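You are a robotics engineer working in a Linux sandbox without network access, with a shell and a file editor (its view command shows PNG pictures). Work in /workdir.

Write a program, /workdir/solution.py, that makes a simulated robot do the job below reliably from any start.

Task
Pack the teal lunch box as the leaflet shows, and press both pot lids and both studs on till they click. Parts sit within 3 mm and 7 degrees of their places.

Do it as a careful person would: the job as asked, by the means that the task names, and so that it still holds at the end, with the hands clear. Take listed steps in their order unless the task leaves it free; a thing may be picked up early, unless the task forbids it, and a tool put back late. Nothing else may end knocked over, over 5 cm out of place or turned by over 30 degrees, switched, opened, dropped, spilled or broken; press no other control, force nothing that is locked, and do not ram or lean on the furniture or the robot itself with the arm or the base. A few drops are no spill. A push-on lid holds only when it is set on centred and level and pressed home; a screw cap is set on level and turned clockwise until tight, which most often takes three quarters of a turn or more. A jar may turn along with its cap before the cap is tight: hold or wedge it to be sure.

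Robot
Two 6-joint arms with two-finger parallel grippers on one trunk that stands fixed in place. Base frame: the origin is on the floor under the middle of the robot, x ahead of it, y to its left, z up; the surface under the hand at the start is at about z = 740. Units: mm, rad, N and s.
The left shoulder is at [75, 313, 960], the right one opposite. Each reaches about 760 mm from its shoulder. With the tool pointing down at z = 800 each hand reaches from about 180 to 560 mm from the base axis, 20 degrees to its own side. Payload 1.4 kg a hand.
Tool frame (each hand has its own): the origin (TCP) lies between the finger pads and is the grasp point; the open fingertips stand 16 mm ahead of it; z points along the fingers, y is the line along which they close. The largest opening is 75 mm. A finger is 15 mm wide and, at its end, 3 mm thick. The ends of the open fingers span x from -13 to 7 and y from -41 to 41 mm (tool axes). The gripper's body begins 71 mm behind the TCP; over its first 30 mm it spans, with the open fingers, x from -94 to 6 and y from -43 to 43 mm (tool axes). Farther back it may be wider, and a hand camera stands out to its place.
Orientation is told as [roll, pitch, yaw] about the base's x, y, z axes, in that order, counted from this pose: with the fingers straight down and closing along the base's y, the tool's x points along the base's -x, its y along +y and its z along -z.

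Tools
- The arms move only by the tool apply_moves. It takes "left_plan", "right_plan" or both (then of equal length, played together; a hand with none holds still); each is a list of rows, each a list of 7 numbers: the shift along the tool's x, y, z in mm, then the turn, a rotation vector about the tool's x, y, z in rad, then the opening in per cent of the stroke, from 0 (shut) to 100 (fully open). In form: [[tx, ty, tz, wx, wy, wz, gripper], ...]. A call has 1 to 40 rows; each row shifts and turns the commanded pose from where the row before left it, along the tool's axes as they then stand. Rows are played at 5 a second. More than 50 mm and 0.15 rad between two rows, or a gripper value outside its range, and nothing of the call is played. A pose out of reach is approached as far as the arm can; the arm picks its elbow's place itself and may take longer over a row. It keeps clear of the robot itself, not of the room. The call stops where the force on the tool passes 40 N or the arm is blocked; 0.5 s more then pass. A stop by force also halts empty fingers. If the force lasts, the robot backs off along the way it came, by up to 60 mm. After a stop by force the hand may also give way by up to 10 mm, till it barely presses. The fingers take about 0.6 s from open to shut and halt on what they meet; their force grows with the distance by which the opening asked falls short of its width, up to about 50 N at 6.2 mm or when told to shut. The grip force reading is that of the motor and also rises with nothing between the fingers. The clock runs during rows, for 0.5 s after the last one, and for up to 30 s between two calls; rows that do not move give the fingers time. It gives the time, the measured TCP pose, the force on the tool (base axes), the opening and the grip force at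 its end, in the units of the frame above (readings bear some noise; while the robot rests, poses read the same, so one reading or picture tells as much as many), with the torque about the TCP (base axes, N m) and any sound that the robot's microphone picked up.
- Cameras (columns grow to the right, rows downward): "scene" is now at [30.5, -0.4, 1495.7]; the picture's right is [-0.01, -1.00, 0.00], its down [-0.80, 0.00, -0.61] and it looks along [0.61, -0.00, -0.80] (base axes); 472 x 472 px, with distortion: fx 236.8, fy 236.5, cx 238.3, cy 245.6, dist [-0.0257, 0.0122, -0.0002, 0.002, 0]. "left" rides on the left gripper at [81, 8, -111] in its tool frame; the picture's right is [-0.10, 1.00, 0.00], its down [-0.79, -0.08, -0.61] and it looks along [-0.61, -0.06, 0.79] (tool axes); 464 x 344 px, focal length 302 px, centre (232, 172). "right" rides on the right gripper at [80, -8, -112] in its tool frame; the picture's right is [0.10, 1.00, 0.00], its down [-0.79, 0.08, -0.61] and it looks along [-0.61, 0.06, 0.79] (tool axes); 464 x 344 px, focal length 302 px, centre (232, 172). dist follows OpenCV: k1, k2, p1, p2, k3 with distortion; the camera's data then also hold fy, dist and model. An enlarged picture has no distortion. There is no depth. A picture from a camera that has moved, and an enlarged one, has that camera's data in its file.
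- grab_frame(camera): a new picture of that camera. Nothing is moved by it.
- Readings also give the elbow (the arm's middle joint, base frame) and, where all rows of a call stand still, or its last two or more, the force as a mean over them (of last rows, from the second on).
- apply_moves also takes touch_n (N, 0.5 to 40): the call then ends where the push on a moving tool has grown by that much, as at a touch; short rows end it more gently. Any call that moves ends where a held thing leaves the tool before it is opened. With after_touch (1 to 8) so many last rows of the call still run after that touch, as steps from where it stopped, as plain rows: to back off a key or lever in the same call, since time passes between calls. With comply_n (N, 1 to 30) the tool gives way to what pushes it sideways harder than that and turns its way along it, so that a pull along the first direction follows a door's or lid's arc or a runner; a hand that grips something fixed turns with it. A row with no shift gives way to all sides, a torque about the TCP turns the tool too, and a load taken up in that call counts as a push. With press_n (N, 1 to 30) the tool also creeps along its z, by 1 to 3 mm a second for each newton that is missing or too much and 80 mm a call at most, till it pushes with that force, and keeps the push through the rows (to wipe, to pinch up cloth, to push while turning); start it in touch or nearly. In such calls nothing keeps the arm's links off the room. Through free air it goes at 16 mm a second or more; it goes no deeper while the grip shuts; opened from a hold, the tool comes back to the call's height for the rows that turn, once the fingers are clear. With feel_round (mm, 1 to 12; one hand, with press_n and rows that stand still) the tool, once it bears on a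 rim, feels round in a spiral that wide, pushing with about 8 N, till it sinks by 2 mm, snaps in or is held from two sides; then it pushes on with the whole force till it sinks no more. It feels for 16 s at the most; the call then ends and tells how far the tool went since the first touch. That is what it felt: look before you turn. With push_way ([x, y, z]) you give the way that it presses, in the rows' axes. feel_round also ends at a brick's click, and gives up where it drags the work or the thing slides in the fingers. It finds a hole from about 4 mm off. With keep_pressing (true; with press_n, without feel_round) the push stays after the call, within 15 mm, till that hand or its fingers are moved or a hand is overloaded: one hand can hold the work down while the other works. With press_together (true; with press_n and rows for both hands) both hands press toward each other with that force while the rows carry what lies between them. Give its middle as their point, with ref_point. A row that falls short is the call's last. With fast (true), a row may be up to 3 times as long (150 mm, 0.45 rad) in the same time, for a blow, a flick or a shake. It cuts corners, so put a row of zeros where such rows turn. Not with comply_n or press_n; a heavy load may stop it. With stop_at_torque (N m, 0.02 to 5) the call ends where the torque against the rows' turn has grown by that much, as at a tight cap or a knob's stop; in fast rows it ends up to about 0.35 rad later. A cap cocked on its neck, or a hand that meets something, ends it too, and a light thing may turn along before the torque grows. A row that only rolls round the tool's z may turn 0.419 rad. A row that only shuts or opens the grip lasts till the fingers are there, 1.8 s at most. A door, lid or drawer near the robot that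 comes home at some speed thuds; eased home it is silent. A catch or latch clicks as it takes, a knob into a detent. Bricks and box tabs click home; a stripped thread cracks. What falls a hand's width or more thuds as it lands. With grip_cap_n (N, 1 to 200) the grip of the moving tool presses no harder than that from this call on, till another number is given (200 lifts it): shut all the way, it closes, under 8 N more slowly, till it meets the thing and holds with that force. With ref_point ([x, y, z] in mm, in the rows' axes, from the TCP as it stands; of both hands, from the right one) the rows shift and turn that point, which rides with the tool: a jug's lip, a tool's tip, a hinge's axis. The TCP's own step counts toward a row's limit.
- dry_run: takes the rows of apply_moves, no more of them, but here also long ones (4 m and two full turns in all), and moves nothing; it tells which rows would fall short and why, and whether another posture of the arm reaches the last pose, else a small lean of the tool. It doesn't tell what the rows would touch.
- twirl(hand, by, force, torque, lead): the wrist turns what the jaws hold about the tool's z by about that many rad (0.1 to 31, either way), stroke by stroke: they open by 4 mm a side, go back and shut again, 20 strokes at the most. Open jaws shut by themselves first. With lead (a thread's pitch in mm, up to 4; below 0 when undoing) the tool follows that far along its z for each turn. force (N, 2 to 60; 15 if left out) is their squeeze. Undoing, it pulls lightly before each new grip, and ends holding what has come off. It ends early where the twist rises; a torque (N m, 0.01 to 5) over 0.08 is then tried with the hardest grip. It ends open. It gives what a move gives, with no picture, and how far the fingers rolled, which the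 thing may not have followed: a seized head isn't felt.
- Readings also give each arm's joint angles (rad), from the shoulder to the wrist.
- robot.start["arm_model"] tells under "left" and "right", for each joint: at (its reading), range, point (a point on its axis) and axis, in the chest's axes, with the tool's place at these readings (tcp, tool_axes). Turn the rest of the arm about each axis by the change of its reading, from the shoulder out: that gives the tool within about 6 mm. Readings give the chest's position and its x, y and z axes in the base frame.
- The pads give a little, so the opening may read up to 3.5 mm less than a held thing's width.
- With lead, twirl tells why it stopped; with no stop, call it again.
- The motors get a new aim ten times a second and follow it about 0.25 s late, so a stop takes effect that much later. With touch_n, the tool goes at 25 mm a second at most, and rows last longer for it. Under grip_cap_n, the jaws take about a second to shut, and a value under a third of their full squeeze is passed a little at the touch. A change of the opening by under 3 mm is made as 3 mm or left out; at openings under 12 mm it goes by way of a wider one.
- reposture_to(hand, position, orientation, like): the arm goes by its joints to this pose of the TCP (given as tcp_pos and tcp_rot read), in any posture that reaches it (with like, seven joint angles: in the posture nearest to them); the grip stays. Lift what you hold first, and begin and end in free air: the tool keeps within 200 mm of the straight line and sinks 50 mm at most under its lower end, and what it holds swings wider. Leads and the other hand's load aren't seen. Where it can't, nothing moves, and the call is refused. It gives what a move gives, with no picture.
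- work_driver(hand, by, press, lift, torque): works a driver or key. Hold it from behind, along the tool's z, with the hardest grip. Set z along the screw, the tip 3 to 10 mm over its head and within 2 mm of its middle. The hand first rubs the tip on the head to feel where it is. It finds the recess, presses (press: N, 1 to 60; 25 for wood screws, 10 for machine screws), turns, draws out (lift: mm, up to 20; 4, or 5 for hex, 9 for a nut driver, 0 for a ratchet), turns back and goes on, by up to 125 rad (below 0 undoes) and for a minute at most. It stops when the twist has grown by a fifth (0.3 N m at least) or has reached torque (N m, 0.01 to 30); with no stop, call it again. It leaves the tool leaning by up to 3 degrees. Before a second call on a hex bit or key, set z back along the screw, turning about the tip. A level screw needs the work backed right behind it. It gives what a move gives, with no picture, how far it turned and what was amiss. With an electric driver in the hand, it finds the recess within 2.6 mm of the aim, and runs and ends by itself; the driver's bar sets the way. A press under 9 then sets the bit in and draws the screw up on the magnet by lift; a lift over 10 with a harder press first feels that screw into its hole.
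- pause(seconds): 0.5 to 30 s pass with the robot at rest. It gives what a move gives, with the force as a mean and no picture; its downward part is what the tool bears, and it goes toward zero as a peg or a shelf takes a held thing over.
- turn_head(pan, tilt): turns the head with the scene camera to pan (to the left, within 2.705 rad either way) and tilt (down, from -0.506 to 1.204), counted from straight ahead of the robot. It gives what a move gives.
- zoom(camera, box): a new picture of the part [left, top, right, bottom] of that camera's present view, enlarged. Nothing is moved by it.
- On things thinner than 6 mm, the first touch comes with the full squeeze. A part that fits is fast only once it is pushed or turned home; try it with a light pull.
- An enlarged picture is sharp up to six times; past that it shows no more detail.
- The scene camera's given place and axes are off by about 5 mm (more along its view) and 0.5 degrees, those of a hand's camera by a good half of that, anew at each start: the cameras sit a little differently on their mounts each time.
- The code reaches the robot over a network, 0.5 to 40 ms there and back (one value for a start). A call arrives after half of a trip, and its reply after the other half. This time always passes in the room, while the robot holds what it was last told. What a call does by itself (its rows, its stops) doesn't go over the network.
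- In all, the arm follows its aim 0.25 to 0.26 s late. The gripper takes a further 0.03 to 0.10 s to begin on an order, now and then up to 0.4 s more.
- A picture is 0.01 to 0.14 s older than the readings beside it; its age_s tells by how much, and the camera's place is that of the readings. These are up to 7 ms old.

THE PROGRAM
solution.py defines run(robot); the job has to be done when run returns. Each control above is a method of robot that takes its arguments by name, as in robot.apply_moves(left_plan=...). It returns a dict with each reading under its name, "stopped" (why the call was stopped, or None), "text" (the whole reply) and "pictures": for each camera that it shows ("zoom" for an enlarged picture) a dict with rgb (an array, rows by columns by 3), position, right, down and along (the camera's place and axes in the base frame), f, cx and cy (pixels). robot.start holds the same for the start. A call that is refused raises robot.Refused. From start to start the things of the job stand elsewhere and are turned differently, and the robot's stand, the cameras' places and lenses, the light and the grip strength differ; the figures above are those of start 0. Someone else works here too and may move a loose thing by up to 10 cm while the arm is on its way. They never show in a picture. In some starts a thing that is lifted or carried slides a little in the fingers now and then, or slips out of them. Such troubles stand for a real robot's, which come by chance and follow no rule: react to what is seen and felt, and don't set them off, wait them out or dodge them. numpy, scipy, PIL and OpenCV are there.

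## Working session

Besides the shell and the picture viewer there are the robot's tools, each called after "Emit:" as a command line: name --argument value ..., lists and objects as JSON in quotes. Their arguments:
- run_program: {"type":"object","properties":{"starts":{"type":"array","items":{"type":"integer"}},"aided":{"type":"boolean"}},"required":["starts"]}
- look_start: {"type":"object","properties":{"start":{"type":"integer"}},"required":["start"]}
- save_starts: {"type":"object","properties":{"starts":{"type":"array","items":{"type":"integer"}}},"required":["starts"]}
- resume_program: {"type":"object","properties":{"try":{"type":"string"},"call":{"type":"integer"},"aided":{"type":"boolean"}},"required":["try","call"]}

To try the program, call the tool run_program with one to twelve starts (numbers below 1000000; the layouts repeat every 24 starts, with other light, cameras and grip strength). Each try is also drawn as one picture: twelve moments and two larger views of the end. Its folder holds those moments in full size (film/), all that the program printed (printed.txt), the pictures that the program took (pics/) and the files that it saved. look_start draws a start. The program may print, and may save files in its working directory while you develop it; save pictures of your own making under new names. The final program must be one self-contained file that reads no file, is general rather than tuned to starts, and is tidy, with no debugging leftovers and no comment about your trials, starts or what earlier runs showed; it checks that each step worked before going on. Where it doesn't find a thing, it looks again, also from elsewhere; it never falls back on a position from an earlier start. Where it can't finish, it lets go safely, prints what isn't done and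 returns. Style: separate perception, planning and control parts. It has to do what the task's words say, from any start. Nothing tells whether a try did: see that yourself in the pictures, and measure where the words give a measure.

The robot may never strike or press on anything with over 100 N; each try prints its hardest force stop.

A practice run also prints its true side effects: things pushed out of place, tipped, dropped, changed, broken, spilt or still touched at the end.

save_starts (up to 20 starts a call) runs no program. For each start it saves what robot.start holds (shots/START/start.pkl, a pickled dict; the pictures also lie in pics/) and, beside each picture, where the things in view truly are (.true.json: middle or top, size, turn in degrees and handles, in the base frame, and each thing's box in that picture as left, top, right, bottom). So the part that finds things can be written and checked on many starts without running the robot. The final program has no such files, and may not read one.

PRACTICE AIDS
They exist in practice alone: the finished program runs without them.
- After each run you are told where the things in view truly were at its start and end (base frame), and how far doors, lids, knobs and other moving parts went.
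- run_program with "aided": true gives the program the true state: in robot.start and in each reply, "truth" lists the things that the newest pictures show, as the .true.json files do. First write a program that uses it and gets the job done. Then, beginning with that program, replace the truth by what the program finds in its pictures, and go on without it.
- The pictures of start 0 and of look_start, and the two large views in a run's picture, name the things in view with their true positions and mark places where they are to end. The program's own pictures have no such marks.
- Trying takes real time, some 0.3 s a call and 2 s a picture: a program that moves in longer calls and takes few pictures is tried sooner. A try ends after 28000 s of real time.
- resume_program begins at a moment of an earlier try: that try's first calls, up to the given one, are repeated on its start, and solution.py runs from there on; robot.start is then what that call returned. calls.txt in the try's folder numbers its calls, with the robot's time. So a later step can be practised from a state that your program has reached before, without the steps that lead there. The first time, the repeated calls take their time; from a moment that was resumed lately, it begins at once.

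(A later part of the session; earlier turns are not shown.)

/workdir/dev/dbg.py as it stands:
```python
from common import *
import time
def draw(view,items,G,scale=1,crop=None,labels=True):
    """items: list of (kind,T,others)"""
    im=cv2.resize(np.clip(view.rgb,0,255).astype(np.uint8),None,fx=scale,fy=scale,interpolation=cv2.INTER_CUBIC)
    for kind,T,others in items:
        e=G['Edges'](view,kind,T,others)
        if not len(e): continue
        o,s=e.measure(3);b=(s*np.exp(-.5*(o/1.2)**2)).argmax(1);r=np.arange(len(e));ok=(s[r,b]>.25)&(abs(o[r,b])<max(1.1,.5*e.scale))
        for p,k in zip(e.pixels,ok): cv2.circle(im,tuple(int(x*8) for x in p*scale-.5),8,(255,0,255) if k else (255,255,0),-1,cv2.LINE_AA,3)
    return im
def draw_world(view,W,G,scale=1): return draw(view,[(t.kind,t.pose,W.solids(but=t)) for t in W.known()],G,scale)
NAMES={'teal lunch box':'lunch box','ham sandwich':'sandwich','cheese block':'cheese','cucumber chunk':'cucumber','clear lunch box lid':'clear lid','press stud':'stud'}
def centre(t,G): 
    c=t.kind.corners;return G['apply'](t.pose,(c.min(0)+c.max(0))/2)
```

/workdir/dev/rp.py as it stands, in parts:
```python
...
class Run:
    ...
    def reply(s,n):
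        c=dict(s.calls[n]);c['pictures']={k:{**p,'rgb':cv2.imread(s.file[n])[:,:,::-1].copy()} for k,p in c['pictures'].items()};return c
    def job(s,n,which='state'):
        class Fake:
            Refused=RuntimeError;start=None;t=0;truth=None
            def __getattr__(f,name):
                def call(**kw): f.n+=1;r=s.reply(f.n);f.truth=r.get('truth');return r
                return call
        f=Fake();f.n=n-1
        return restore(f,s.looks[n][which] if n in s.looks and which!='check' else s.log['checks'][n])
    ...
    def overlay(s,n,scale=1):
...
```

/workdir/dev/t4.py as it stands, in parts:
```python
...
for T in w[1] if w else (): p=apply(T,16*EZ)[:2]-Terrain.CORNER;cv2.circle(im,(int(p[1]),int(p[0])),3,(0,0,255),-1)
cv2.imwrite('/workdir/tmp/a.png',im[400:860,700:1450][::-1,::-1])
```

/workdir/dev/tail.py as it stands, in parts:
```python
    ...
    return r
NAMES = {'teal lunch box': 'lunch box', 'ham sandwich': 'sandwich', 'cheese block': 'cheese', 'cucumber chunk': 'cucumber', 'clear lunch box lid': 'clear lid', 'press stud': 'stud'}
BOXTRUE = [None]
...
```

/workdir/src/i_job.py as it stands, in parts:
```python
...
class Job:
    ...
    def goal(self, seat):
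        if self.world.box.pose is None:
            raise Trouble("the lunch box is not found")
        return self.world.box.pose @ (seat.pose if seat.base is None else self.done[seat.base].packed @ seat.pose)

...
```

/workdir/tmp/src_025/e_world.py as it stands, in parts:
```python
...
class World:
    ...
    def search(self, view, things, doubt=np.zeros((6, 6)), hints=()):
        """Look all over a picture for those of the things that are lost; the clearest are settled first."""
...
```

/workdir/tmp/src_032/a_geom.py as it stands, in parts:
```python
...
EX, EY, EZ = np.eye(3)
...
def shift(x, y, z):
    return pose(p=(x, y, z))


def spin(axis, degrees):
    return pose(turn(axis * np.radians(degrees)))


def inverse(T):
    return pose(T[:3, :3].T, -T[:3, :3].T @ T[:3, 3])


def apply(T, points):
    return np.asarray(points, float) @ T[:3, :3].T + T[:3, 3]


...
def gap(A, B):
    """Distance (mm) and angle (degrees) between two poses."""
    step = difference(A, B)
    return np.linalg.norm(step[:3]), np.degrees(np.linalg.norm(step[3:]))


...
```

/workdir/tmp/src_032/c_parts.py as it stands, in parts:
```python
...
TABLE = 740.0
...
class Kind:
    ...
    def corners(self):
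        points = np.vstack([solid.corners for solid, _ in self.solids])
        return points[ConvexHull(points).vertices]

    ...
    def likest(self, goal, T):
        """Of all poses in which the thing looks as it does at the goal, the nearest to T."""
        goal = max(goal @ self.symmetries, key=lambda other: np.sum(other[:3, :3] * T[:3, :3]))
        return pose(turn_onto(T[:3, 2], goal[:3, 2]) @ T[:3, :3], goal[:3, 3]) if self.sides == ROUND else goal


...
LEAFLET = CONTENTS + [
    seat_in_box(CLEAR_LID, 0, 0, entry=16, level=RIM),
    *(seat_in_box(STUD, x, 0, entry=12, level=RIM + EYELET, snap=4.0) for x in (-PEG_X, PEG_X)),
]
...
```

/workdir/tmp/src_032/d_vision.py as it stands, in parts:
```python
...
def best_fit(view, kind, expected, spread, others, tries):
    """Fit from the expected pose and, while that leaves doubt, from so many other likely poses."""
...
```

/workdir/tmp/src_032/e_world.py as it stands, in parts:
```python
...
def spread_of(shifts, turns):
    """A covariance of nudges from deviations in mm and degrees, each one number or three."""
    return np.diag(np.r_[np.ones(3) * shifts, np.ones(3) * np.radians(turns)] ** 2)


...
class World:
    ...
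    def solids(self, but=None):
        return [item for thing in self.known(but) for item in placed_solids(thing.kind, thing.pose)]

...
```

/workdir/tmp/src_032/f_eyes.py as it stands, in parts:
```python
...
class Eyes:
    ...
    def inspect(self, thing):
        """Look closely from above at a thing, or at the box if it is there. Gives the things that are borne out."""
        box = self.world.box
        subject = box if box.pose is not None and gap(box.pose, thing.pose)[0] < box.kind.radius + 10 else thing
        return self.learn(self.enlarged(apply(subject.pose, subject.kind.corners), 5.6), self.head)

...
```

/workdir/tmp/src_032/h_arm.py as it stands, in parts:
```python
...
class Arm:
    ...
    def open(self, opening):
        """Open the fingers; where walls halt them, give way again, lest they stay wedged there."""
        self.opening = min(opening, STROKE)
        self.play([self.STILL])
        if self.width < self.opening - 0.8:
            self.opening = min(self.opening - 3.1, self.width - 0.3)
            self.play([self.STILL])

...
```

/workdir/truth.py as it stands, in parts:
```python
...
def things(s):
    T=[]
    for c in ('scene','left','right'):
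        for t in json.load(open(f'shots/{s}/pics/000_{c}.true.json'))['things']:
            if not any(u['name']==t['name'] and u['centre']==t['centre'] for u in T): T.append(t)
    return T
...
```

```bash
cd /workdir; awk '/^== 0 /,/^== 2 /' runs/032_start20/trace.txt | cut -c1-1500; sed -n 1,135p src/c_parts.py
```

```text
== 0 divider @34 t=58.7
  take div2 left at [560. 272. 775.] w60 lean13 skew0/0 cost1.0 
  look#36 l cam4.0/0.4 lunbox:77 fooboa:70 div2:84 yelpot:71 div1:80 div0:72 icepac:84
   #40 67.2s {'grip_cap_n': 25.0} w 59.6 g 22.1 F [2.1, -0.6, 1.2]  
  look#44 l held[True 90 [-1.6 -0.3 -0.4  0.4 -1.3 -0.2]] cam0.6/0.1 lunbox:77 fooboa:74 yelpot:66 div0:88 icepac:81
  look#46 l held[True 92 [ 0.2  0.1 -0.3 -0.2 -0.  -0.1]] cam1.3/0.1 lunbox:85 fooboa:63 fla:44n14 div1:70 div0:82
  look#49 l held[True 94 [ 0.1  0.  -0.3 -0.1  0.  -0.1]] cam0.4/0.1 lunbox:87 fooboa:52 fla:55 div1:76 div0:80
   insert 32>31.7(-0.8,0.5)F0 28>29.2(0.4,0.5)F2 24>27.0(1.5,-0.7)F5 20>26.0(1.2,-0.7)F11 X 31>31.7(1.7,-0.4)F0 22>26.2(1.1,-0.9)F6 18>25.2(1.2,-0.4)F13 X 29>29.4(-0.4,0.5)F1 21>26.1(0.3,-0.0)F8 17>25.1(0.3,-0.0)F13 X 30>30.3(0.9,0.5)F0 21>25.7(1.3,0.4)F10 17>25.1(1.0,0.5)F15 X 29>29.6(0.1,0.2)F1 30>30.7(0.7,-0.2)F1 21>26.1(0.6,-1.4)F10 17>24.9(0.7,-1.2)F15 X 29>30.1(2.6,0.0)F1 21>25.7(2.2,-0.3)F10 17>24.8(2.1,0.2)F14 X 29>28.3(-0.9,-0.4)F2 21>21.2(-1.2,-0.2)F1 17>16.8(-1.5,-0.5)F2 6>6.5(-1.3,-0.3)F2 -2>0.5(-1.4,-0.5)F7 -> True
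  inspect#79 cam0.1/0.0 lunbox:86 lidboa:93 fooboa:78 stu0:91 div2:87d3 div0:79
  sits True [-0.8  0.1  0.1 -0.3  0.1  0.1]
== 1 divider @79 t=110.0
  take div1 left at [595. 274. 775.] w60 lean22 skew0/0 cost1.1 
  look#81 l cam1.3/0.2 fooboa:74 div1:74 yelpot:75 div0:80 icepac:93
   #84 117.5s {'grip_cap_n': 25.0} w 59.9 g 21.8 F [6.0, -0.6, 3.3]  
  look#88 l held[True 95 [-0.8 -0.3 -1.7  0.3  2.7 -0. ]] cam0.1/0.2 fooboa:76 yelpot:73 icepac:92
  look#90 l held[True 88 [ 0.2  0.1 -0.3 -0.2  0.3 -0.1]] cam1.0/0.4 lunbox:81 lidboa:64 fooboa:42n23
  look#94 l held[True 89 [ 0.1  0.1 -0.3 -0.1  0.  -0.1]] cam0.3/0.1 lunbox:76 lidboa:67 fooboa:38n19
   insert 32>32.9(0.3,0.5)F1 28>30.3(0.8,0.3)F1 24>26.5(0.9,0.3)F1 20>25.5(1.8,0.1)F8 X 30>31.2(1.6,-0.1)F0 22>25.5(1.8,-0.4)F6 17>24.5(4.3,-0.4)F11 X 28>28.3(-0.3,1.8)F-1 29>30.1(-0.4,1.1)F0 20>25.2(0.4,0.7)F6 16>24.1(2.6,0.7)F9 X 29>30.5(1.9,0.6)F2 28>27.6(0.0,1.5)F0 20>20.0(-1.0,1.2)F1 16>16.7(-1.8,0.8)F2 5>4.8(-3.2,0.5)F2 -2>-0.7(-3.8,1.2)F5 -> True
  inspect#116 cam0.1/0.0 lunbox:85 lidboa:93 fooboa:78 stu0:93 div1:60d2 div0:79
  sits True [-1.  -2.6  0.1 -0.   0.3  0.3]
== 2 divider @116 t=151.6
# ----------------------------------------------------------------------------------------------
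# The parts, as convex pieces in their own axes (mm)
# ----------------------------------------------------------------------------------------------

TABLE = 740.0
ROUND = 24  # a round part is treated as having this many like sides


@dataclass(eq=False)
class Kind:
    """Shape, colours and handling of one kind of thing."""
    name: str
    size: tuple  # of the block or cylinder about the origin that the fingers take
    colours: str  # the names of those that its surface shows
    sides: int = 2  # how many turns about z leave it looking the same
    two_way: bool = True  # the same upside down
    topples: bool = True  # may lie on its side or its top even before it is handled
    squeeze: float = 25.0  # N
    outlines: list = field(default_factory=list)  # (corners, colour, style of the edge)
    solids: list = field(default_factory=list)  # (Solid, colour)
    seats: list = field(default_factory=list)  # (kind, pose) of what it is made to hold
    mark: np.ndarray = None  # rows of points on the one end that has oats on it or is hollow

    def solid(self, corners, colour=None):
        self.solids.append((Solid(corners), colour))
        return self

    def outline(self, corners, colour, style="outer"):
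        self.outlines.append((corners, colour, style))
        return self

    def piece(self, corners, colour):
        return self.solid(corners, colour).outline(corners, colour)

    def joined(self, parts):
        """The kind of thing that this one makes with other kinds in their poses on it."""
        whole = replace(self, outlines=list(self.outlines), solids=list(self.solids))
        for kind, T in parts:
            whole.outlines += [(apply(T, corners), colour, style) for corners, colour, style in kind.outlines]
            whole.solids += [(Solid(apply(T, solid.corners)), colour) for solid, colour in kind.solids]
        return whole

    def squashed(self, axis, share):
        """The same, pressed to a share of its width along an axis."""
        return replace(self, outlines=[], solids=[]).joined([(self, pose(np.eye(3) - (1 - share) * np.outer(axis, axis)))])

    @cached_property
    def corners(self):
        points = np.vstack([solid.corners for solid, _ in self.solids])
        return points[ConvexHull(points).vertices]

    @cached_property
    def skin(self):
        return np.vstack([surface_points(solid.corners, np.clip(self.radius / 8, 5, 10)) for solid, _ in self.solids])

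    @property
    def soft(self):
        return self.squeeze == GENTLE

    @cached_property
    def radius(self):
        return np.linalg.norm(self.corners, axis=1).max()

    @cached_property
    def symmetries(self):
        return np.array([spin(EZ, 360 * k / self.sides) @ spin(EX, flip)
                         for flip in (0, 180)[:1 + self.two_way] for k in range(self.sides)])

    @cached_property
    def rests(self):
        """The ways in which it can lie on a level top, upright first."""
        lying = [spin(EX, 90)] + [spin(EY, 90)] * (self.sides == 2) + [spin(EX, 180)] * (not self.two_way)
        return [T for T in [np.eye(4)] + lying if self.steadiness(T) > 0.15]

    def steadiness(self, T):
        """Its least width over its height, in a pose."""
        sizes = np.ptp(apply(T, self.corners), axis=0)
        return sizes[:2].min() / sizes[2]

    def odds(self, T):
        """A handicap for a pose in which a thing that stands steady is not upright."""
        if T[2, 2] > 0.5:
            return 0.0
        return -0.06 * (self.steadiness(np.eye(4)) > 0.5) if self.topples else -0.15

    def standing(self, T, level):
        """T raised or lowered so that the thing's lowest point is at that level."""
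        return raised(T, level - apply(T, self.corners)[:, 2].min())

    def likest(self, goal, T):
        """Of all poses in which the thing looks as it does at the goal, the nearest to T."""
        goal = max(goal @ self.symmetries, key=lambda other: np.sum(other[:3, :3] * T[:3, :3]))
        return pose(turn_onto(T[:3, 2], goal[:3, 2]) @ T[:3, :3], goal[:3, 3]) if self.sides == ROUND else goal


def brick(name, size, colour, edge, **traits):
    return Kind(name, size, colour, **traits).piece(block(*map(both, size), edge), colour)


def drum(name, width, height, colour, edge, **traits):
    kind = Kind(name, (width, width, height), colour, sides=ROUND, **traits)
    return kind.piece(cylinder(width / 2, both(height), edge, count=36), colour)


def hollow(radius, z):
    """Rings about the rim of a hollow end, from well inside to its outer edge."""
    return np.array([ring(radius + out, z, 48) for out in (-9, *np.arange(-5, 2.6, 0.5))])


def make_sandwich():
    kind = Kind("sandwich", (52, 52, 46), "crumb ham green", sides=4, squeeze=GENTLE)
    kind.piece(block(both(51), both(51), both(12), 2.0), "bread glare")
    for way in (-1, 1):
        kind.piece(block(both(51), both(51), sorted((way * 11, way * 23)), 3.1), "bread glare")
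        kind.piece(np.vstack([rectangle(both(width), both(width), way * z, 1.0)
                              for width, z in ((53, 6.2), (53, 7.8), (52, 10.7))]), "ham green")
        kind.outline(rectangle(both(49.4), both(49.4), way * 22.15, 2.2), "bread glare", "crease")
    return kind


def make_flapjack():
    kind = Kind("flapjack", (48, 32, 43), "brown", two_way=False, squeeze=GENTLE)
    kind.mark = np.array([[(x, y, 21.5) for x in range(-18, 19, 2)] for y in range(-10, 11, 2)])
    return kind.piece(block(*map(both, kind.size), 3.0), "brown crumb")


def make_cucumber():
    kind = drum("cucumber", 34.7, 44, "green pale", 0.0, squeeze=GENTLE)
    return kind.outline(ring(15.7, 22.05), "pale").outline(ring(15.7, -22.05), "pale")


def make_pot(colour, filling):
    kind = Kind(colour + " pot", (52, 52, 42), f"{colour} {filling}", ROUND, two_way=False, topples=False, squeeze=15.0)
    kind.piece(np.vstack([ring(26, 21), ring(24.7, -20), ring(23.7, -21)]), colour).mark = hollow(24.3, 21)
    return kind.outline(ring(24.3, 21.05), kind.colours, "crease")
```

```bash
cd /workdir; cat src/f_eyes.py; sed -n 135,236p src/c_parts.py
```

```text
# ----------------------------------------------------------------------------------------------
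# Perception: taking pictures and learning from them
# ----------------------------------------------------------------------------------------------

PINCH = 9.0  # how far ahead of the TCP the pads bear
HELD = spread_of((1.5, 0.6, 1.5), (2, 1, 2))  # about the pads, in the tool's axes
TURNED = spread_of(0, (0, 3, 0))  # more, for what lay aslant or has met an edge
SLID = spread_of((4, 1, 4), (3, 10, 3))


class Eyes:
    def __init__(self, robot, world):
        self.robot, self.world = robot, world
        self.head = Mount(spread_of((0.01, 0.01, 8), (0.6, 0.6, 0.001)))  # its other errors merely shift the frame
        self.tints = {camera: [] for camera in ("scene", *HANDS)}
        self.overview, self.last = None, None  # the scene camera's plain view, and the newest near view
        self.fits = {}  # of the things in that view
        self.missed = set()  # things that a hand's picture should have shown, since the last survey
        self.unclear = set()  # things that were missed though they had not moved

    def view(self, camera, picture, mount):
        """A picture with its colours balanced and its camera placed."""
        rgb, tints = picture["rgb"], self.tints[camera]
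        tint = table_tint(rgb[:, rgb.shape[1] // 4:-rgb.shape[1] // 4] if camera == "scene" else rgb)
        tints += [] if tint is None else [tint]
        gain = TABLE_TINT / np.median(tints, axis=0) if tints else 1.0
        view = View(np.float32(rgb * gain), picture["f"], np.array([picture["cx"], picture["cy"]]),
                    mount.camera(mount.state))
        view.screen(robot_solids([PLATFORM]))
        return view

    def face_table(self):
        self.robot.turn_head(pan=0.0, tilt=1.0)
        picture = self.robot.grab_frame(camera="scene")["pictures"]["scene"]
        self.overview = View(picture["rgb"], picture["f"], np.array([picture["cx"], picture["cy"]]), given_pose(picture))

    def enlarged(self, points, times):
        """One picture of the scene camera, enlarged so many times, that takes in all the points."""
        side = len(self.overview.rgb)
        pixels, size = self.overview.project(points)[0].clip(0, side), int(side / times)
        starts = []
        for low, high in zip(pixels.min(axis=0), pixels.max(axis=0)):
            count = max(int(np.ceil((high - low - 8) / (size - 8))), 1)
            firsts = np.linspace(low, high - size, count) if count > 1 else np.array([(low + high - size) / 2])
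            starts.append([int(first) for first in firsts.clip(0, side - size)])
        picture = stitch([self.robot.zoom(camera="scene", box=[u, v, u + size, v + size])["pictures"]["zoom"]
                          for v in starts[1] for u in starts[0]])
        self.head.given = given_pose(picture)
        return self.view("scene", picture, self.head)

    def survey(self):
        """Check all places from above, and search for what is lost. The arms must be out of the way."""
        world, view = self.world, self.enlarged(block((140, 780), (-620, 720), (TABLE, TABLE + 50)), 3.75)
        if not world.known():
            for thing in world.fixtures:  # one by one, as the bare board's outline also fits the other
                Search(world, view, spread_of((0, 0, 10), 0.6)).find([thing])
            for thing in world.known():
                thing.pose, thing.spread = thing.kind.standing(levelled(thing.pose), TABLE), LYING_FLAT
        for thing in world.known():
            thing.spread = thing.spread + 2 * JOGGED
        for thing, fit in world.follow(view, self.head, world.known()).items():
            if fit.count > 25 and fit.quality < 0.3:
                thing.lose(thing.pose)
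        self.unclear |= self.missed & set(world.known())
        self.missed = set()
        Search(world, view).find(world.lost())

    def inspect(self, thing):
        """Look closely from above at a thing, or at the box if it is there. Gives the things that are borne out."""
        box = self.world.box
        subject = box if box.pose is not None and gap(box.pose, thing.pose)[0] < box.kind.radius + 10 else thing
        return self.learn(self.enlarged(apply(subject.pose, subject.kind.corners), 5.6), self.head)

    def look(self, arm, gauge=False, partner=None, grip=True):
        """Learn from a hand's picture, in which a partner's hand may show. Gives the things that it bears out."""
        mount = arm.mount
        picture = self.robot.grab_frame(camera=arm.hand)["pictures"][arm.hand]
        mount.arrive(mount.kinematics.joints(given_pose(picture) @ inverse(arm.given_eye)))
        view = self.view(arm.hand, picture, mount)
        if gauge:
            self.gauge(view, mount)
        tool, seen = view.pose @ inverse(mount.eye), set()
        view.screen(robot_solids([PALM, *fingers(arm.gape)], tool))
        if partner is not None:
            view.screen(robot_solids([PALM, CAMERA, *fingers(partner.gape)], partner.pose))
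        if arm.load is not None:
            seen |= {arm.load} if grip and self.follow_load(view, tool, arm.load, arm.width) else set()
            view.screen(placed_solids(arm.load.kind, tool @ arm.load.grip))
        return seen | self.learn(view, mount)

    def learn(self, view, mount):
        fits = self.world.follow(view, mount, self.in_sight(view))
        self.missed |= {thing for thing, fit in fits.items() if fit.count > 70 and fit.quality < 0.2} - self.unclear
        self.last, self.fits = view, fits
        seen = {thing for thing, fit in fits.items() if fit.sound}
        for thing in seen:
            if thing.spot is not None:  # it was lost once, and may have tumbled
                thing.pose = right_way_round(view, thing.kind, thing.pose, self.world.solids(but=thing))
        return seen

    def reconsider(self, thing):
        """Tells whether the newest picture shows a thing resting on another side, where that is easily mistaken."""
        believed, spread = thing.pose, thing.spread
        if thing.kind not in (CHEESE, FLAPJACK, STUD):
            return False
        thing.pose = thing.spot = None
        Search(self.world, self.last, hints=[Guess(believed, spread + JOGGED, 0.03 + thing.kind.odds(believed))]).find([thing])
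        if thing.pose is not None:
            distance, angle = gap(thing.kind.likest(thing.pose, believed), believed)
            if distance < 12 and angle > 45:
                return True
        thing.pose, thing.spread = believed, spread
        return False

    def in_sight(self, view):
        """The known things that are near and in a picture, the best landmarks first."""
        def nearness(thing):
            pixels, _ = view.project(view.in_front(apply(thing.pose, thing.kind.corners)))
            inside = (len(pixels) and (pixels.max(axis=0) > 20).all()
                      and (pixels.min(axis=0) < np.array(view.rgb.shape[1::-1]) - 20).all())
            return np.linalg.norm(thing.pose[:3, 3] - view.eye) - thing.kind.radius if inside else np.inf

        near = sorted((thing for thing in self.world.known() if nearness(thing) < view.focal), key=nearness)[:9]
        return sorted(near, key=lambda thing: thing is not self.world.box)

    def gauge(self, view, mount):
        """Refine the camera's place on the tool from the outline of the open fingers."""
        alone = View(view.rgb, view.focal, view.centre, mount.eye)
        alone.screen(robot_solids([PALM, *fingers(STROKE, (7, 8, 10))]))
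        fit = best_fit(alone, FINGERTIPS, np.eye(4), mount.eye_spread, [], 6)
        if fit.quality > 0.4:
            mount.eye = inverse(fit.pose) @ mount.eye
            mount.eye_spread = np.linalg.inv(np.linalg.inv(mount.eye_spread) + 0.1 * fit.information)
            view.pose = mount.camera(mount.state)

    def follow_load(self, view, tool, thing, opening):
        """Refine how a thing sits in the fingers. Tells whether it is seen there."""
        kind, expected, pinch = thing.kind, tool @ thing.grip, apply(tool, PINCH * EZ)
        if kind.soft:
            kind = kind.squashed(thing.grip[1, :3], np.clip((opening + 0.3) / thing.width, 0.7, 1))
        A = lever(expected[:3, 3] - pinch) @ block_diag(tool[:3, :3], tool[:3, :3])
        down, others = np.r_[tool[:3, 1] * tool[2, 1] - EZ, 0, 0, 0], self.world.solids()  # the way it would slide
        spread, slack = A @ (thing.spread + 0.03 * HELD) @ A.T, A @ SLID @ A.T + 50 * np.outer(down, down)
        fit = best_fit(view, kind, expected, A @ (HELD + thing.spread) @ A.T / 1.5, others, 3)
        if fit.quality < 0.7:
            slid = best_fit(view, kind, nudged(expected, 5 * down), slack, others, 16)
            gripped = (np.abs(apply(inverse(slid.pose), pinch)) < np.array(kind.size) / 2 + 6).all()
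            if gripped and slid.sound and slid.support > fit.support + 0.12 * fit.count:
                fit, spread = slid, spread + slack
        if fit.quality < 0.35:
            return False
        T, after, misfit = blended(expected, spread, fit)
        if misfit > 20:
            T, after, _ = blended(expected, spread + slack, fit)
        thing.grip, thing.spread = inverse(tool) @ T, np.linalg.solve(A, np.linalg.solve(A, after).T)
        return True


def blended(expected, spread, fit):
    """The pose and spread that agree best with a prior and a fit, and how far those disagree.

    The errors of an outline's points are not independent, and are larger where few of them are borne out.
    """
    trust, stiffness = 0.003 + 0.05 * window(fit.quality, 0.85, 1, 0.45) ** 2, np.linalg.inv(spread)
    offset, after = difference(expected, fit.pose), np.linalg.inv(trust * fit.information + stiffness)
    step = after @ (trust * fit.pull + stiffness @ offset)
    return nudged(fit.pose, step), after, offset @ stiffness @ (offset - step)
    return kind.outline(ring(24.3, 21.05), kind.colours, "crease")


def make_pot_lid(colour):
    return drum(colour + " pot lid", 58, 12, colour, 0.8, two_way=False, topples=False, squeeze=35.0, mark=hollow(26.5, -6))


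def make_stud():
    kind = Kind("stud", (20, 20, 20), "lime", sides=ROUND, two_way=False, squeeze=40.0)
    kind.piece(np.vstack([ring(r, z, 24) for r, z in ((10.5, 3), (10.5, 7.6), (7.5, 9.1), (3, 10))]), "lime green")
    kind.piece(cylinder(9.3, (-10, 3), count=24), "lime green")
    return kind.outline(ring(4.5, -10.05, 24), "lime", "dark")


def make_lid():
    """The clear lid; its origin is in the middle of the handle's bar."""
    kind = Kind("clear lid", (68.7, 13.2, 11.2), "lime", two_way=False, topples=False, squeeze=45.0)
    kind.piece(block(both(69.8), both(13.6), both(11.6), 3.3), "lime")
    kind.solid(block(both(217), both(146), (-LID_DROP, -19.6)), "clear")
    for way in (-1, 1):
        kind.piece(block(sorted((way * 25.1, way * 34.9)), both(13.6), (-19.6, -4.6), 1.0), "lime")
        kind.piece(cylinder(12, (-LID_DROP, EYELET - LID_DROP), centre=(way * PEG_X, 0), count=24), "lime")
    return kind


def make_box():
    """The lunch box; its origin is on the table under its middle, and x points to the pots' end."""
    kind = Kind("lunch box", (217.8, 146, RIM), "teal", sides=1, two_way=False, topples=False)
    shell = [rectangle(both(217.8 - 2 * inset), both(146 - 2 * inset), z, 6.0)
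             for z, inset in ((0, 7), (0.9, 3.5), (3.5, 0.9), (7, 0), (RIM - 1.2, 0), (RIM, 1.2))]
    kind.outline(np.vstack(shell), "teal")
    kind.outline(rectangle(both(211.9), both(140.6), RIM, 1.0), "teal", "dark")
    kind.solid(block(both(215), both(144), (0, FLOOR)), "teal")
    for x in (-41.9, -22.9, 42.1):
        kind.solid(block((x - 1.4, x + 1.4), both(141), (0, PARTITION)), "teal")
        kind.outline(rectangle((x - 1.4, x + 1.4), both(142), PARTITION), "teal", "bright")
    for way in (-1, 1):
        kind.solid(block(sorted((way * 105.9, way * 108.8)), both(144), (0, RIM)), "teal")
        kind.solid(block(both(215), sorted((way * 70.3, way * 73)), (0, RIM)), "teal")
        kind.piece(block(sorted((way * 107.6, way * 135)), both(27.4), (RIM - 5, RIM), 1.0, 1.5), "teal")
        kind.piece(np.vstack([cylinder(3.9, (RIM, PEG - 2), centre=(way * PEG_X, 0), count=16),
                              ring(2.6, PEG, 16, (way * PEG_X, 0))]), "teal")
        kind.outline(ring(30.3, COLLAR, centre=(POT_X, way * POT_Y)), "teal", "bright")
        kind.outline(ring(26.5, COLLAR, centre=(POT_X, way * POT_Y)), "teal", "dark")
        rings = np.array([ring(r, z, 10, (POT_X, way * POT_Y)) for r in (27.9, 30.3) for z in (FLOOR, COLLAR)])
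        for k in range(10):
            kind.solid(rings[:, (k - 1, k)].reshape(-1, 3), "teal")
    return kind


def make_board(name, sides):
    kind = Kind(name, (308.6, 228, BOARD), "white", sides=sides, two_way=False, topples=False)
    return kind.piece(block(both(308.6), both(228), (0, BOARD), 1.0), "white")


def make_food_board():
    """The board with the dividers' rack and the ice pack's stand."""
    kind = make_board("food board", sides=1)
    kind.piece(block((75.5, 149.2), (3.8, 96.2), (BOARD, 22.8)), "wood")
    kind.piece(block((-134.4, 15.2), (74.8, 102), (BOARD, 20.5)), "wood")
    kind.seats = [(DIVIDER, shift(112, y, 35)) for y in (15, 50, 85)] + [(ICE_PACK, shift(-60, 88.5, 35))]
    return kind


GENTLE = 3.5  # N, a squeeze that leaves no dent in soft food
FLOOR, COLLAR, PARTITION, RIM, PEG = 4.0, 15.6, 32.4, 34.0, 49.7  # heights in the box
BOARD, PEG_X, POT_X, POT_Y, LID_DROP, EYELET = 10.0, 122.1, 74.7, 35.0, 50.4, 3.8

DIVIDER = brick("divider", (60, 2.8, 49.4), "lime", 0.8)
ICE_PACK = brick("ice pack", (137.5, 14.8, 50), "blue", 3.0, squeeze=40.0)
CHEESE = replace(brick("cheese", (48, 32, 44), "yellow bread", 2.0, squeeze=GENTLE), colours="yellow butter")
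SANDWICH, CUCUMBER, FLAPJACK = make_sandwich(), make_cucumber(), make_flapjack()
RED_POT, YELLOW_POT = make_pot("red", "jam"), make_pot("yellow", "bread")
RED_LID, YELLOW_LID = make_pot_lid("red"), make_pot_lid("yellow")
STUD, CLEAR_LID, BOX = make_stud(), make_lid(), make_box()
FOOD_BOARD, LID_BOARD = make_food_board(), make_board("lid board", sides=2)


@dataclass(eq=False)
class Seat:
    """The place of one part, in the box or on the part in another seat."""
    kind: Kind
    pose: np.ndarray
    entry: float = 0.0  # of a close fit: how far above its place the part is first guided
    snap: float = 0.0  # of a push fit: how far above its place it begins to bear
    base: "Seat" = None

    def __str__(self):
        return self.kind.name

    @property
    def place(self):
        """Its pose in the box."""
        return self.pose if self.base is None else self.base.pose @ self.pose


def seat_in_box(kind, x, y, entry=0.0, yaw=0.0, level=FLOOR, snap=0.0):
    return Seat(kind, kind.standing(shift(x, y, 0) @ spin(EZ, yaw), level), entry, snap)


POTS = [seat_in_box(kind, POT_X, y, entry=11.6) for kind, y in ((RED_POT, -POT_Y), (YELLOW_POT, POT_Y))]
CONTENTS = [
```

```bash
cd /workdir/dev; export OMP_NUM_THREADS=1; python3 - <<'E'
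import re,glob
for f in sorted(glob.glob('/workdir/runs/0[23]*/trace.txt')):
    out=[];cur=None
    for l in open(f):
        if l.startswith('== '): cur=l.split()[1]
        if cur in('0','1','2') and l.startswith('   insert') and 'True' in l[-7:]:
            m=re.findall(r'\((-?[\d.]+),(-?[\d.]+)\)',l);out.append(f"{cur}:X{l.count(' X')} lag{m[-1][0]}")
        if cur in('0','1','2') and 'inspect#' in l:
            m=re.search(r'ERR\[(.*?)\]',l)
            if m: out.append('E%s'%m[1].split()[0])
        if cur in('0','1','2') and l.startswith('  sits'): out.append('s'+re.findall(r'-?\d+\.\d*',l)[1]+' |')
    if out: print(f.split('/')[3],' '.join(out))
E
python3 - <<'E'
from rp import *
R=Run('032_start20')
a=R.overlay(116,2);b=cv2.resize(R.reply(116)['pictures']['zoom']['rgb'],None,fx=2,fy=2,interpolation=cv2.INTER_CUBIC)
print(a.shape)
cv2.imwrite('/workdir/tmp/a.png',np.hstack([a[200:800,150:850],b[200:800,150:850]])[:,:,::-1])
E
```

```text
020_start2 0:X0 lag0.6 E-0.1 s0.6 | 1:X0 lag1.5 E0.4 s0.4 | 2:X0 lag2.0 E0.1 s0. |
020_start4 0:X0 lag1.0 E0.9 s-0.1 | 1:X0 lag1.9 E0.5 s0.1 | 2:X0 lag2.4 E0.9 s0.3 |
021_start8 0:X0 lag1.4 E0.5 s0.1 | 1:X0 lag1.4 E0.5 s0.3 | 2:X0 lag0.9 E0.5 s0.3 |
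021_start9 0:X0 lag1.2 E0.2 s0.4 | 1:X0 lag1.9 E0.6 s0.6 | 2:X0 lag0.8 E-0.2 s-0.2 |
023_start10 0:X0 lag0.2 E0.1 s-0. | 1:X1 lag3.4 E1. s-0. | 2:X0 lag2.5 E0.5 s0.5 |
023_start29 0:X0 lag0.4 E1.5 s0.8 | 1:X0 lag1.9 E0.4 s0.1 | 2:X0 lag2.2 E0.8 s0.3 |
023_start6 0:X0 lag1.0 E0.3 s-0.1 | 1:X0 lag0.6 E-0. s0.5 | 2:X1 lag2.9 E6.5 s-0.1 |
023_start7 0:X0 lag1.9 E0.5 s0.5 | 1:X0 lag0.9 E0.5 s0.5 | 2:X0 lag0.5 E0.2 s0.2 |
024_start0 0:X0 lag1.1 E0.4 s-0.1 | 1:X0 lag2.1 E0.7 s0.2 | 2:X0 lag2.7 E0.3 s-0.2 |
024_start11 0:X0 lag2.2 E-0. s0.1 | 1:X0 lag1.3 E0.6 s0.1 | 2:X0 lag0.7 E0.3 s-0.2 |
024_start2 0:X0 lag2.4 E-0.1 s0.6 | 1:X0 lag0.6 E0.4 s0.4 | 2:X0 lag1.9 E0.4 s0.3 |
024_start4 0:X0 lag0.5 E0.5 s0.5 | 1:X0 lag0.9 E0.5 s0.1 | 2:X0 lag2.2 E0.6 s0.1 |
025_start25 0:X0 lag0.5 E1.5 s0.6 | 1:X2 lag-0.9 E0.3 s0.4 |
025_start27 0:X0 lag0.3 E-0.2 s0.7 | 1:X0 lag0.7 E0.4 s0.6 | 2:X0 lag0.7 E-0.2 s-0. |
025_start32 0:X0 lag-0.3 E-0.1 s0.1 | 1:X0 lag-1.1 E0.7 s0.5 | 2:X0 lag0.5 E-0.1 s0.6 |
025_start33 E-32.5 0:X2 lag-0.9 E0.1 s0.7 |
027_start12 0:X2 lag-0.2 E0.6 s0.8 | 1:X1 lag6.3 E0.2 s6.7 | 1:X0 lag1.1 E0.6 s0.1 | 2:X1 lag4.6 E0.5 s6.9 | 2:X0 lag-0.3 E0.5 s-0.1 |
027_start13 0:X4 lag-2.1 E1.2 s0.4 | 1:X0 lag-0.1 E0.5 s0.8 | 2:X4 lag2.5 E0.8 s0.1 |
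027_start14 0:X2 lag-0.2 E0.9 s0.8 | 1:X0 lag-0.2 E0.5 s0.5 | 2:X0 lag-0.3 E0.6 s0.6 |
027_start15 0:X0 lag-0.2 E-0.1 s0.2 | 1:X1 lag3.9 E-0.1 s6.8 | 1:X0 lag-0.4 E-0.4 s0.6 | 2:X0 lag0.2 E-0.2 s0.8 |
029_start16 0:X0 lag-0.2 s-0. | 1:X0 lag0.8 s0. | 2:X0 lag-0.1 s-0. |
029_start17 0:X2 lag-0.9 s0.9 | 1:X0 lag1.0 s0.7 | 2:X0 lag-0.6 s0.7 |
029_start18 0:X1 lag0.4 s0.6 | 1:X0 lag0.8 s0.8 | 2:X0 lag0.9 s0. |
029_start19 0:X0 lag-0.2 s-0.1 | 1:X0 lag0.2 s0. | 2:X0 lag-0.8 s0.2 |
032_start19 0:X0 lag0.4 s0. | 1:X0 lag0.1 s-0.1 | 2:X0 lag-0.8 s-0.1 |
032_start20 0:X6 lag-1.4 s0.1 | 1:X3 lag-3.8 s-2.6 | 2:X0 lag0.2 s0.1 |
032_start21 0:X2 lag-0.3 s0.7 | 1:X0 lag0.5 s-0. | 2:X0 lag0.3 s0.1 |
032_start22 0:X0 lag0.7 s0.5 | 1:X0 lag0.7 s0. | 2:X0 lag0.2 s0.5 |
(944, 944, 3)
```

View /workdir/tmp/a.png

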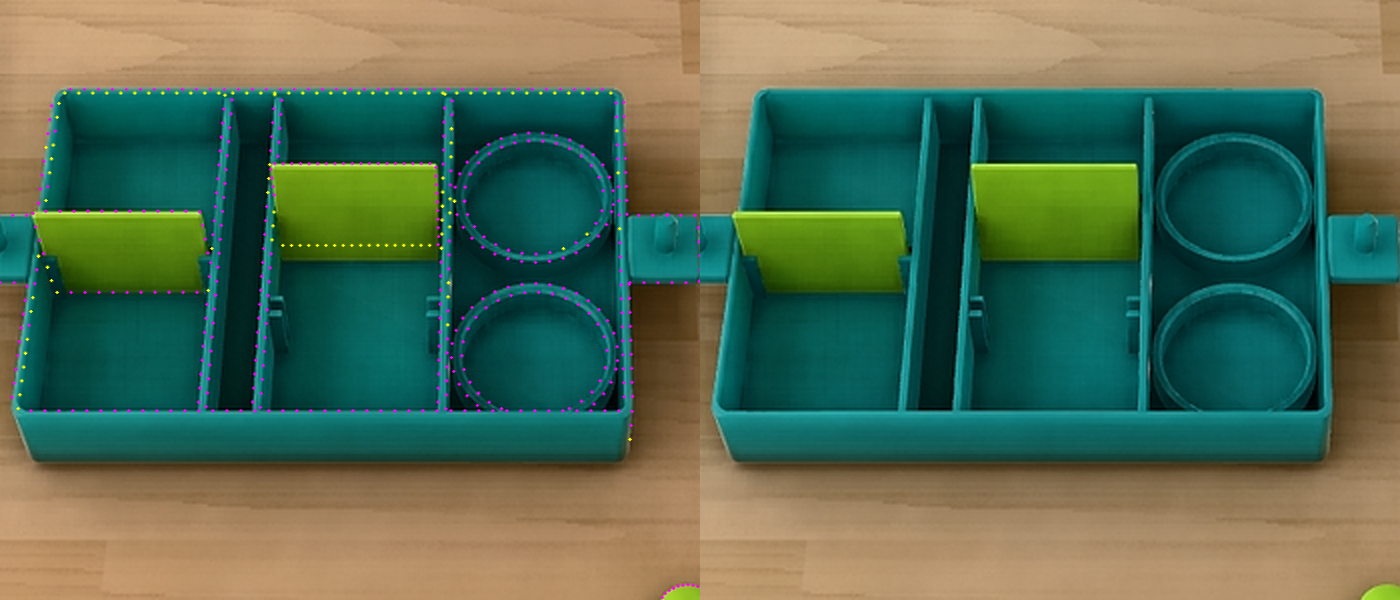

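```bash
cd /workdir/dev; export OMP_NUM_THREADS=1; grep -n -A32 "^def best_fit" ../src/d_vision.py; grep -n -B1 -A22 "^class Fit" ../src/d_vision.py; cat > t6.py <<'E'
import rp
from rp import *
want=sys.argv[1]
for name in sys.argv[2:]:
    R=Run(name);out=[]
    for n,L in sorted(R.looks.items()):
        if 'thing' not in L: continue
        j=R.job(n);t=j.world.things[L['thing']]
        if want not in t.kind.name: continue
        s=min((s for s in LEAFLET if s.kind is t.kind),key=lambda s:gap(j.goal(s),t.pose)[0])
        if gap(j.goal(s),t.pose)[0]>20: continue
        rest=t.pose;j.eyes.inspect(t);v=j.eyes.last;f=j.eyes.fits[t];G=t.kind.likest(j.goal(s),t.pose)
        g=best_fit(v,t.kind,G,spread_of((5,5,.3),(8,8,4)),j.world.solids(but=t),12)
        h=best_fit(v,t.kind,G,spread_of((.5,.5,.3),(1,1,1)),j.world.solids(but=t),1)
        out.append('#%d q%.0f %.1f/%.1f free q%.0f %.1f/%.1f seat q%.0f %.1f/%.1f'%(n,f.quality*100,*gap(t.pose,G),g.quality*100,*gap(g.pose,G),h.quality*100,*gap(h.pose,G)))
    print(name,' | '.join(out),flush=True)
E
python3 t6.py divider 032_start20 023_start6 023_start10 027_start12 027_start15 032_start19 032_start21 032_start22 029_start16 029_start17 029_start18 027_start13 027_start14 025_start25 025_start27 025_start32 2>&1 | cut -c1-330
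```

```text
275:def best_fit(view, kind, expected, spread, others, tries):
276-    """Fit from the expected pose and, while that leaves doubt, from so many other likely poses."""
277-    best, chance = fit_outline(view, kind, expected, spread, others), np.random.default_rng(0)
278-    for k in range(tries if best.count >= 10 else 0):
279-        if best.quality < 0.8:
280-            start = nudged(best.pose if k % 2 else expected, chance.multivariate_normal(np.zeros(6), 0.4 * spread))
281-            best = max(best, fit_outline(view, kind, expected, spread, others, start), key=lambda fit: fit.support)
282-    return best
283-
284-
285-def oats(rgb):
286-    """Above zero if the colours on a flapjack's face show the oats."""
287-    return 0.75 - likeness(rgb, "brown").mean()
288-
289-
290-def groove(rgb):
291-    """Above zero if the colours on rings about a rim show a hollow: shade within it, and a brighter edge."""
292-    light, chroma = rgb.sum(axis=2) + 1, np.ptp(rgb, axis=2) + 10
293-    shade, edge = 1 - light[1:9].min(axis=0) / light[0], (1 - np.minimum.accumulate(chroma[1:]) / chroma[1:]).max(axis=0)
294-    return np.median(shade) + min(np.median(edge), 0.12) - 0.15
295-
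296-
297-def right_way_round(view, kind, T, others):
298-    """T, or T turned end for end, whichever the picture shows by the mark on one end of the thing."""
299-    def shown(T):
300-        points, (test, least) = apply(T, kind.mark), (oats, 0.2) if kind is FLAPJACK else (groove, 0.4)
301-        pixels, _ = view.project(points)
302-        seen = view.covers(pixels).all(axis=0) & (first_met(view, view.screens + others, points[-1], 1.0)[1] > 1)
303-        facing = unit(points.mean(axis=(0, 1)) - T[:3, 3]) @ unit(view.eye - T[:3, 3])
304-        return test(view.sample(pixels)[:, seen]) if facing > least and seen.mean() > 0.5 else 0.0
305-
306-    return T if kind.mark is None else max(T, T @ spin(EX, 180), key=shown)
307-
223-@dataclass(eq=False)
224:class Fit:
225-    """A pose fitted to a picture. The picture's cost of a nudge x of it is x.information.x - 2 pull.x."""
226-    pose: np.ndarray
227-    quality: float = 0.0  # the share of its edge points that the picture bears out
228-    count: int = 0
229-    information: np.ndarray = None
230-    pull: np.ndarray = None
231-    surprise: float = 0.0  # its squared distance from the expected pose, in deviations
232-
233-    @property
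234-    def support(self):
235-        """The edge points that it explains beyond chance, less a toll for being unlikely."""
236-        return (self.quality - 0.2) * self.count - 4 * np.log1p(self.surprise / 4)
237-
238-    @property
239-    def sound(self):
240-        """Whether it is taken for the thing; the more edge points, the smaller a share of them will do."""
241-        return self.quality > min(0.5, 0.33 + 17 / (self.count + 1))
242-
243-
244-def fit_outline(view, kind, expected, spread, others, start=None):
245-    """The likeliest pose of a thing, given the picture and a prior of that mean and covariance."""
246-    T, stiffness = expected if start is None else start, np.linalg.inv(spread)
032_start20 #79 q87 0.8/0.4 free q87 1.1/1.2 seat q83 0.7/0.4 | #116 q60 2.8/0.4 free q90 6.0/9.3 seat q55 1.4/2.1 | #145 q84 0.4/0.2 free q82 1.8/8.0 seat q82 0.3/0.3
023_start6 #59 q81 0.6/0.3 free q83 0.6/0.7 seat q80 0.3/0.3 | #90 q83 0.9/1.5 free q83 1.0/2.0 seat q80 0.8/1.9 | #119 q61 0.3/0.1 free q91 8.0/23.8 seat q57 0.1/0.3
023_start10 #60 q81 0.7/0.5 free q82 0.8/1.6 seat q77 0.5/0.6 | #92 q83 0.4/0.9 free q81 0.4/1.2 seat q75 0.1/0.9 | #118 q81 0.8/0.2 free q84 0.9/0.4 seat q72 0.6/0.4
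027_start12 #69 q89 1.0/0.3 free q84 1.9/5.3 seat q88 0.9/0.5 | #99 q78 6.7/1.6 free q84 6.8/2.0 seat q14 0.2/0.3 | #127 q82 0.2/1.1 free q83 0.5/1.9 seat q76 0.2/1.4 | #186 q83 7.0/0.5 free q81 7.3/8.3 seat q12 0.1/0.1 | #212 q81 0.2/1.4 free q83 1.9/6.5 seat q76 0.2/1.6
027_start15 #61 q87 0.8/0.4 free q86 0.9/1.0 seat q81 0.5/0.3 | #117 q81 6.9/0.3 free q80 7.0/2.7 seat q5 0.4/0.4 | #148 q83 0.7/0.4 free q79 1.9/5.6 seat q82 0.6/0.5 | #177 q80 0.8/0.6 free q81 0.9/1.2 seat q76 0.8/0.5
032_start19 #61 q83 0.2/0.4 free q84 1.7/5.9 seat q86 0.1/0.5 | #91 q77 0.5/0.5 free q80 1.4/5.8 seat q84 0.2/0.6 | #117 q81 0.1/1.3 free q78 0.1/1.7 seat q77 0.1/1.6
032_start21 #71 q84 0.8/0.5 free q87 0.8/0.6 seat q84 0.7/0.6 | #97 q82 0.1/1.3 free q81 1.9/6.9 seat q76 0.0/1.5 | #126 q73 1.0/0.7 free q79 0.5/1.9 seat q73 0.2/0.9
032_start22 #62 q86 0.9/0.4 free q86 1.0/0.6 seat q86 0.8/0.5 | #89 q80 0.5/1.5 free q81 0.7/2.1 seat q81 0.4/1.7 | #115 q80 0.8/0.4 free q87 0.9/0.9 seat q81 0.6/0.5
029_start16 #60 q88 0.9/1.7 free q91 1.1/2.4 seat q87 0.6/2.0 | #88 q83 0.8/1.5 free q82 0.8/2.0 seat q81 0.5/1.8 | #114 q85 0.8/1.2 free q87 1.0/1.9 seat q87 0.5/1.3
029_start17 #95 q83 1.0/0.1 free q83 2.2/7.0 seat q76 0.9/0.3 | #124 q82 1.5/0.2 free q81 1.5/0.4 seat q78 0.7/0.2 | #153 q81 0.9/0.2 free q82 0.9/0.3 seat q81 0.7/0.2
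029_start18 #68 q79 0.7/0.3 free q80 1.2/2.0 seat q75 0.6/0.4 | #96 q82 1.0/0.3 free q83 1.9/6.3 seat q83 0.8/0.5 | #126 q81 0.2/1.3 free q84 0.5/2.9 seat q79 0.2/1.6
027_start13 #99 q87 1.0/0.3 free q89 1.0/0.5 seat q85 0.8/0.6 | #128 q83 1.1/0.3 free q84 1.0/0.6 seat q81 0.8/0.3 | #167 q83 0.5/0.1 free q83 0.6/0.9 seat q82 0.4/0.1
027_start14 #71 q85 0.8/0.1 free q82 0.9/1.2 seat q82 0.8/0.3 | #100 q77 0.8/0.3 free q84 1.9/5.4 seat q85 0.7/0.4 | #126 q81 0.6/0.2 free q82 0.7/2.0 seat q75 0.6/0.3
025_start25 #61 q84 0.7/0.6 free q84 0.8/1.3 seat q82 0.6/0.7 | #110 q80 0.4/0.5 free q83 0.5/1.2 seat q80 0.4/0.6
025_start27 #61 q80 0.8/0.4 free q82 2.2/5.3 seat q80 0.7/0.4 | #87 q85 0.7/0.4 free q80 1.5/4.8 seat q86 0.6/0.5 | #113 q83 0.1/1.1 free q80 1.4/4.9 seat q85 0.1/1.3
025_start32 #60 q84 0.2/0.5 free q80 1.6/5.5 seat q81 0.2/0.6 | #86 q83 0.6/0.2 free q84 0.8/0.9 seat q73 0.5/0.3 | #113 q82 0.8/1.5 free q84 0.8/1.9 seat q72 0.7/1.8
```

```bash
cd /workdir/dev; export OMP_NUM_THREADS=1; grep -l truly ../runs/032_start20/*.txt; cat > audit.py <<'E'
"""audit.py RUN... : last true place of each part, from the box, against its seat"""
from rp import *
def audit(truth):
    box=[u for u in truth if u['name']=='teal lunch box'][-1];out=[]
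    return box
for name in sys.argv[1:]:
    R=Run(name);worst={}
    for n,c in R.calls.items():
        T=c.get('truth')
        if not isinstance(T,list) or not c['pictures']: continue
        box=[u for u in T if u['name']=='teal lunch box']
        if not box: continue
        last=(n,T,box[0])
        B=shift(*box[0]['centre'][:2],TABLE)@spin(EZ,box[0]['turn_deg'] if 'turn_deg' in box[0] else box[0]['turned'])
        for u in T:
            ss=[s for s in LEAFLET if s.kind.name==NAMES.get(u['name'],u['name'])]
            if not ss: continue
            p=apply(inverse(B),np.array(u['centre']));mid=lambda s:apply(s.place,(s.kind.corners.min(0)+s.kind.corners.max(0))/2)
            s=min(ss,key=lambda s:np.linalg.norm(mid(s)-p))
            if np.linalg.norm(mid(s)-p)<15: worst[LEAFLET.index(s)]=(p-mid(s),u['tilt'])
    print(name,len(worst),' '.join(f'{k}:{d}t{t}' for k,(d,t) in sorted(worst.items()) if np.linalg.norm(d)>2.2 or 2<t%180<178))
E
python3 - <<'E'
import pickle
c=[c for c in pickle.load(open('/workdir/runs/027_start12/log.pkl','rb'))['calls'] if c.get('truth')][-1]
print(c['truth'][:2])
E
```

```text
[{'name': 'teal lunch box', 'centre': [508.0, 10.0, 765.0], 'size': [270.0, 146.0, 50.0], 'yaw': -92.0, 'tilt': 0, 'foot_top_z': [740.0, 790.0]}, {'name': 'ice pack', 'centre': [509.0, 43.0, 769.0], 'size': [138.0, 15.0, 50.0], 'yaw': 178.0, 'tilt': 0, 'foot_top_z': [744.0, 794.0]}]
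```

```bash
cd /workdir/dev; export OMP_NUM_THREADS=1; sed -i "s/box\[0\]\['turn_deg'\] if 'turn_deg' in box\[0\] else box\[0\]\['turned'\]/box[0]['yaw']/; /^def audit/,/return box/d" audit.py; python3 audit.py $(cd ../runs; ls -d 018_* 020_* 021_* 023_* 024_* 025_* 027_*) 2>&1 | cut -c1-300
```

```text
018_start1 0 
018_start3 0 
020_start2 14 4:[-1.5 -1.8  0. ]t0
020_start4 15 4:[-0.4 -2.7  0. ]t0
021_start8 15 
021_start9 16 
023_start10 15 
023_start29 15 
023_start6 15 2:[ 1.3 -6.8  0.3]t2
023_start7 15 
024_start0 15 
024_start11 15 
024_start2 15 
024_start4 15 
025_start25 13 0:[0.6 1.3 1.3]t3 6:[ 0.5 -3.2  2. ]t173 7:[ 3.4 -1.2  3. ]t0 8:[ 1.3  1.8 -0.5]t0 13:[ 0.2 12.   8.9]t8
025_start27 8 3:[ 1.4  2.  14. ]t12 8:[ 7.1 -5.3  2.5]t90
025_start32 11 4:[0.5 4.2 0. ]t0 11:[-1.7  1.   1. ]t0
025_start33 13 4:[ 1.5 -1.8  3. ]t0
027_start12 15 
027_start13 15 
027_start14 15 8:[-0.8 -2.1 -0.5]t0
027_start15 14 11:[-0.7  3.  14. ]t1
```

```bash
cd /workdir/dev; export OMP_NUM_THREADS=1; sed -i 's/spread_of((5,5,.3),(8,8,4))/LYING_ANYHOW/; s/ seat q%.0f %.1f\/%.1f//; s/,h.quality\*100,\*gap(h.pose,G)//; /  h=best_fit/d' t6.py; sed -i "s/out.append('#%d q/out.append(('!!' if g.support>f.support+.12*f.count else '')+t.kind.name[:3]+'#%d q/" t6.py; sed -i "s/print(name,' | '.join(out),flush=True)/print(name,' '.join(o.split()[1] for o in out),' | '.join(o for o in out if o[0]=='!'),flush=True)/" t6.py; (python3 t6.py '' 032_start20 023_start6 023_start10 027_start12 027_start15 032_start19 032_start21 032_start22 > ../tmp/o1.txt 2>&1 &  python3 t6.py '' 029_start16 029_start17 029_start18 027_start13 027_start14 025_start25 025_start27 025_start32 > ../tmp/o2.txt 2>&1; wait); cat ../tmp/o1.txt ../tmp/o2.txt | cut -c1-400
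```

```text
Traceback (most recent call last):
  File "/workdir/dev/t6.py", line 10, in <module>
    s=min((s for s in LEAFLET if s.kind is t.kind),key=lambda s:gap(j.goal(s),t.pose)[0])
ValueError: min() iterable argument is empty
Traceback (most recent call last):
  File "/workdir/dev/t6.py", line 10, in <module>
    s=min((s for s in LEAFLET if s.kind is t.kind),key=lambda s:gap(j.goal(s),t.pose)[0])
ValueError: min() iterable argument is empty
```

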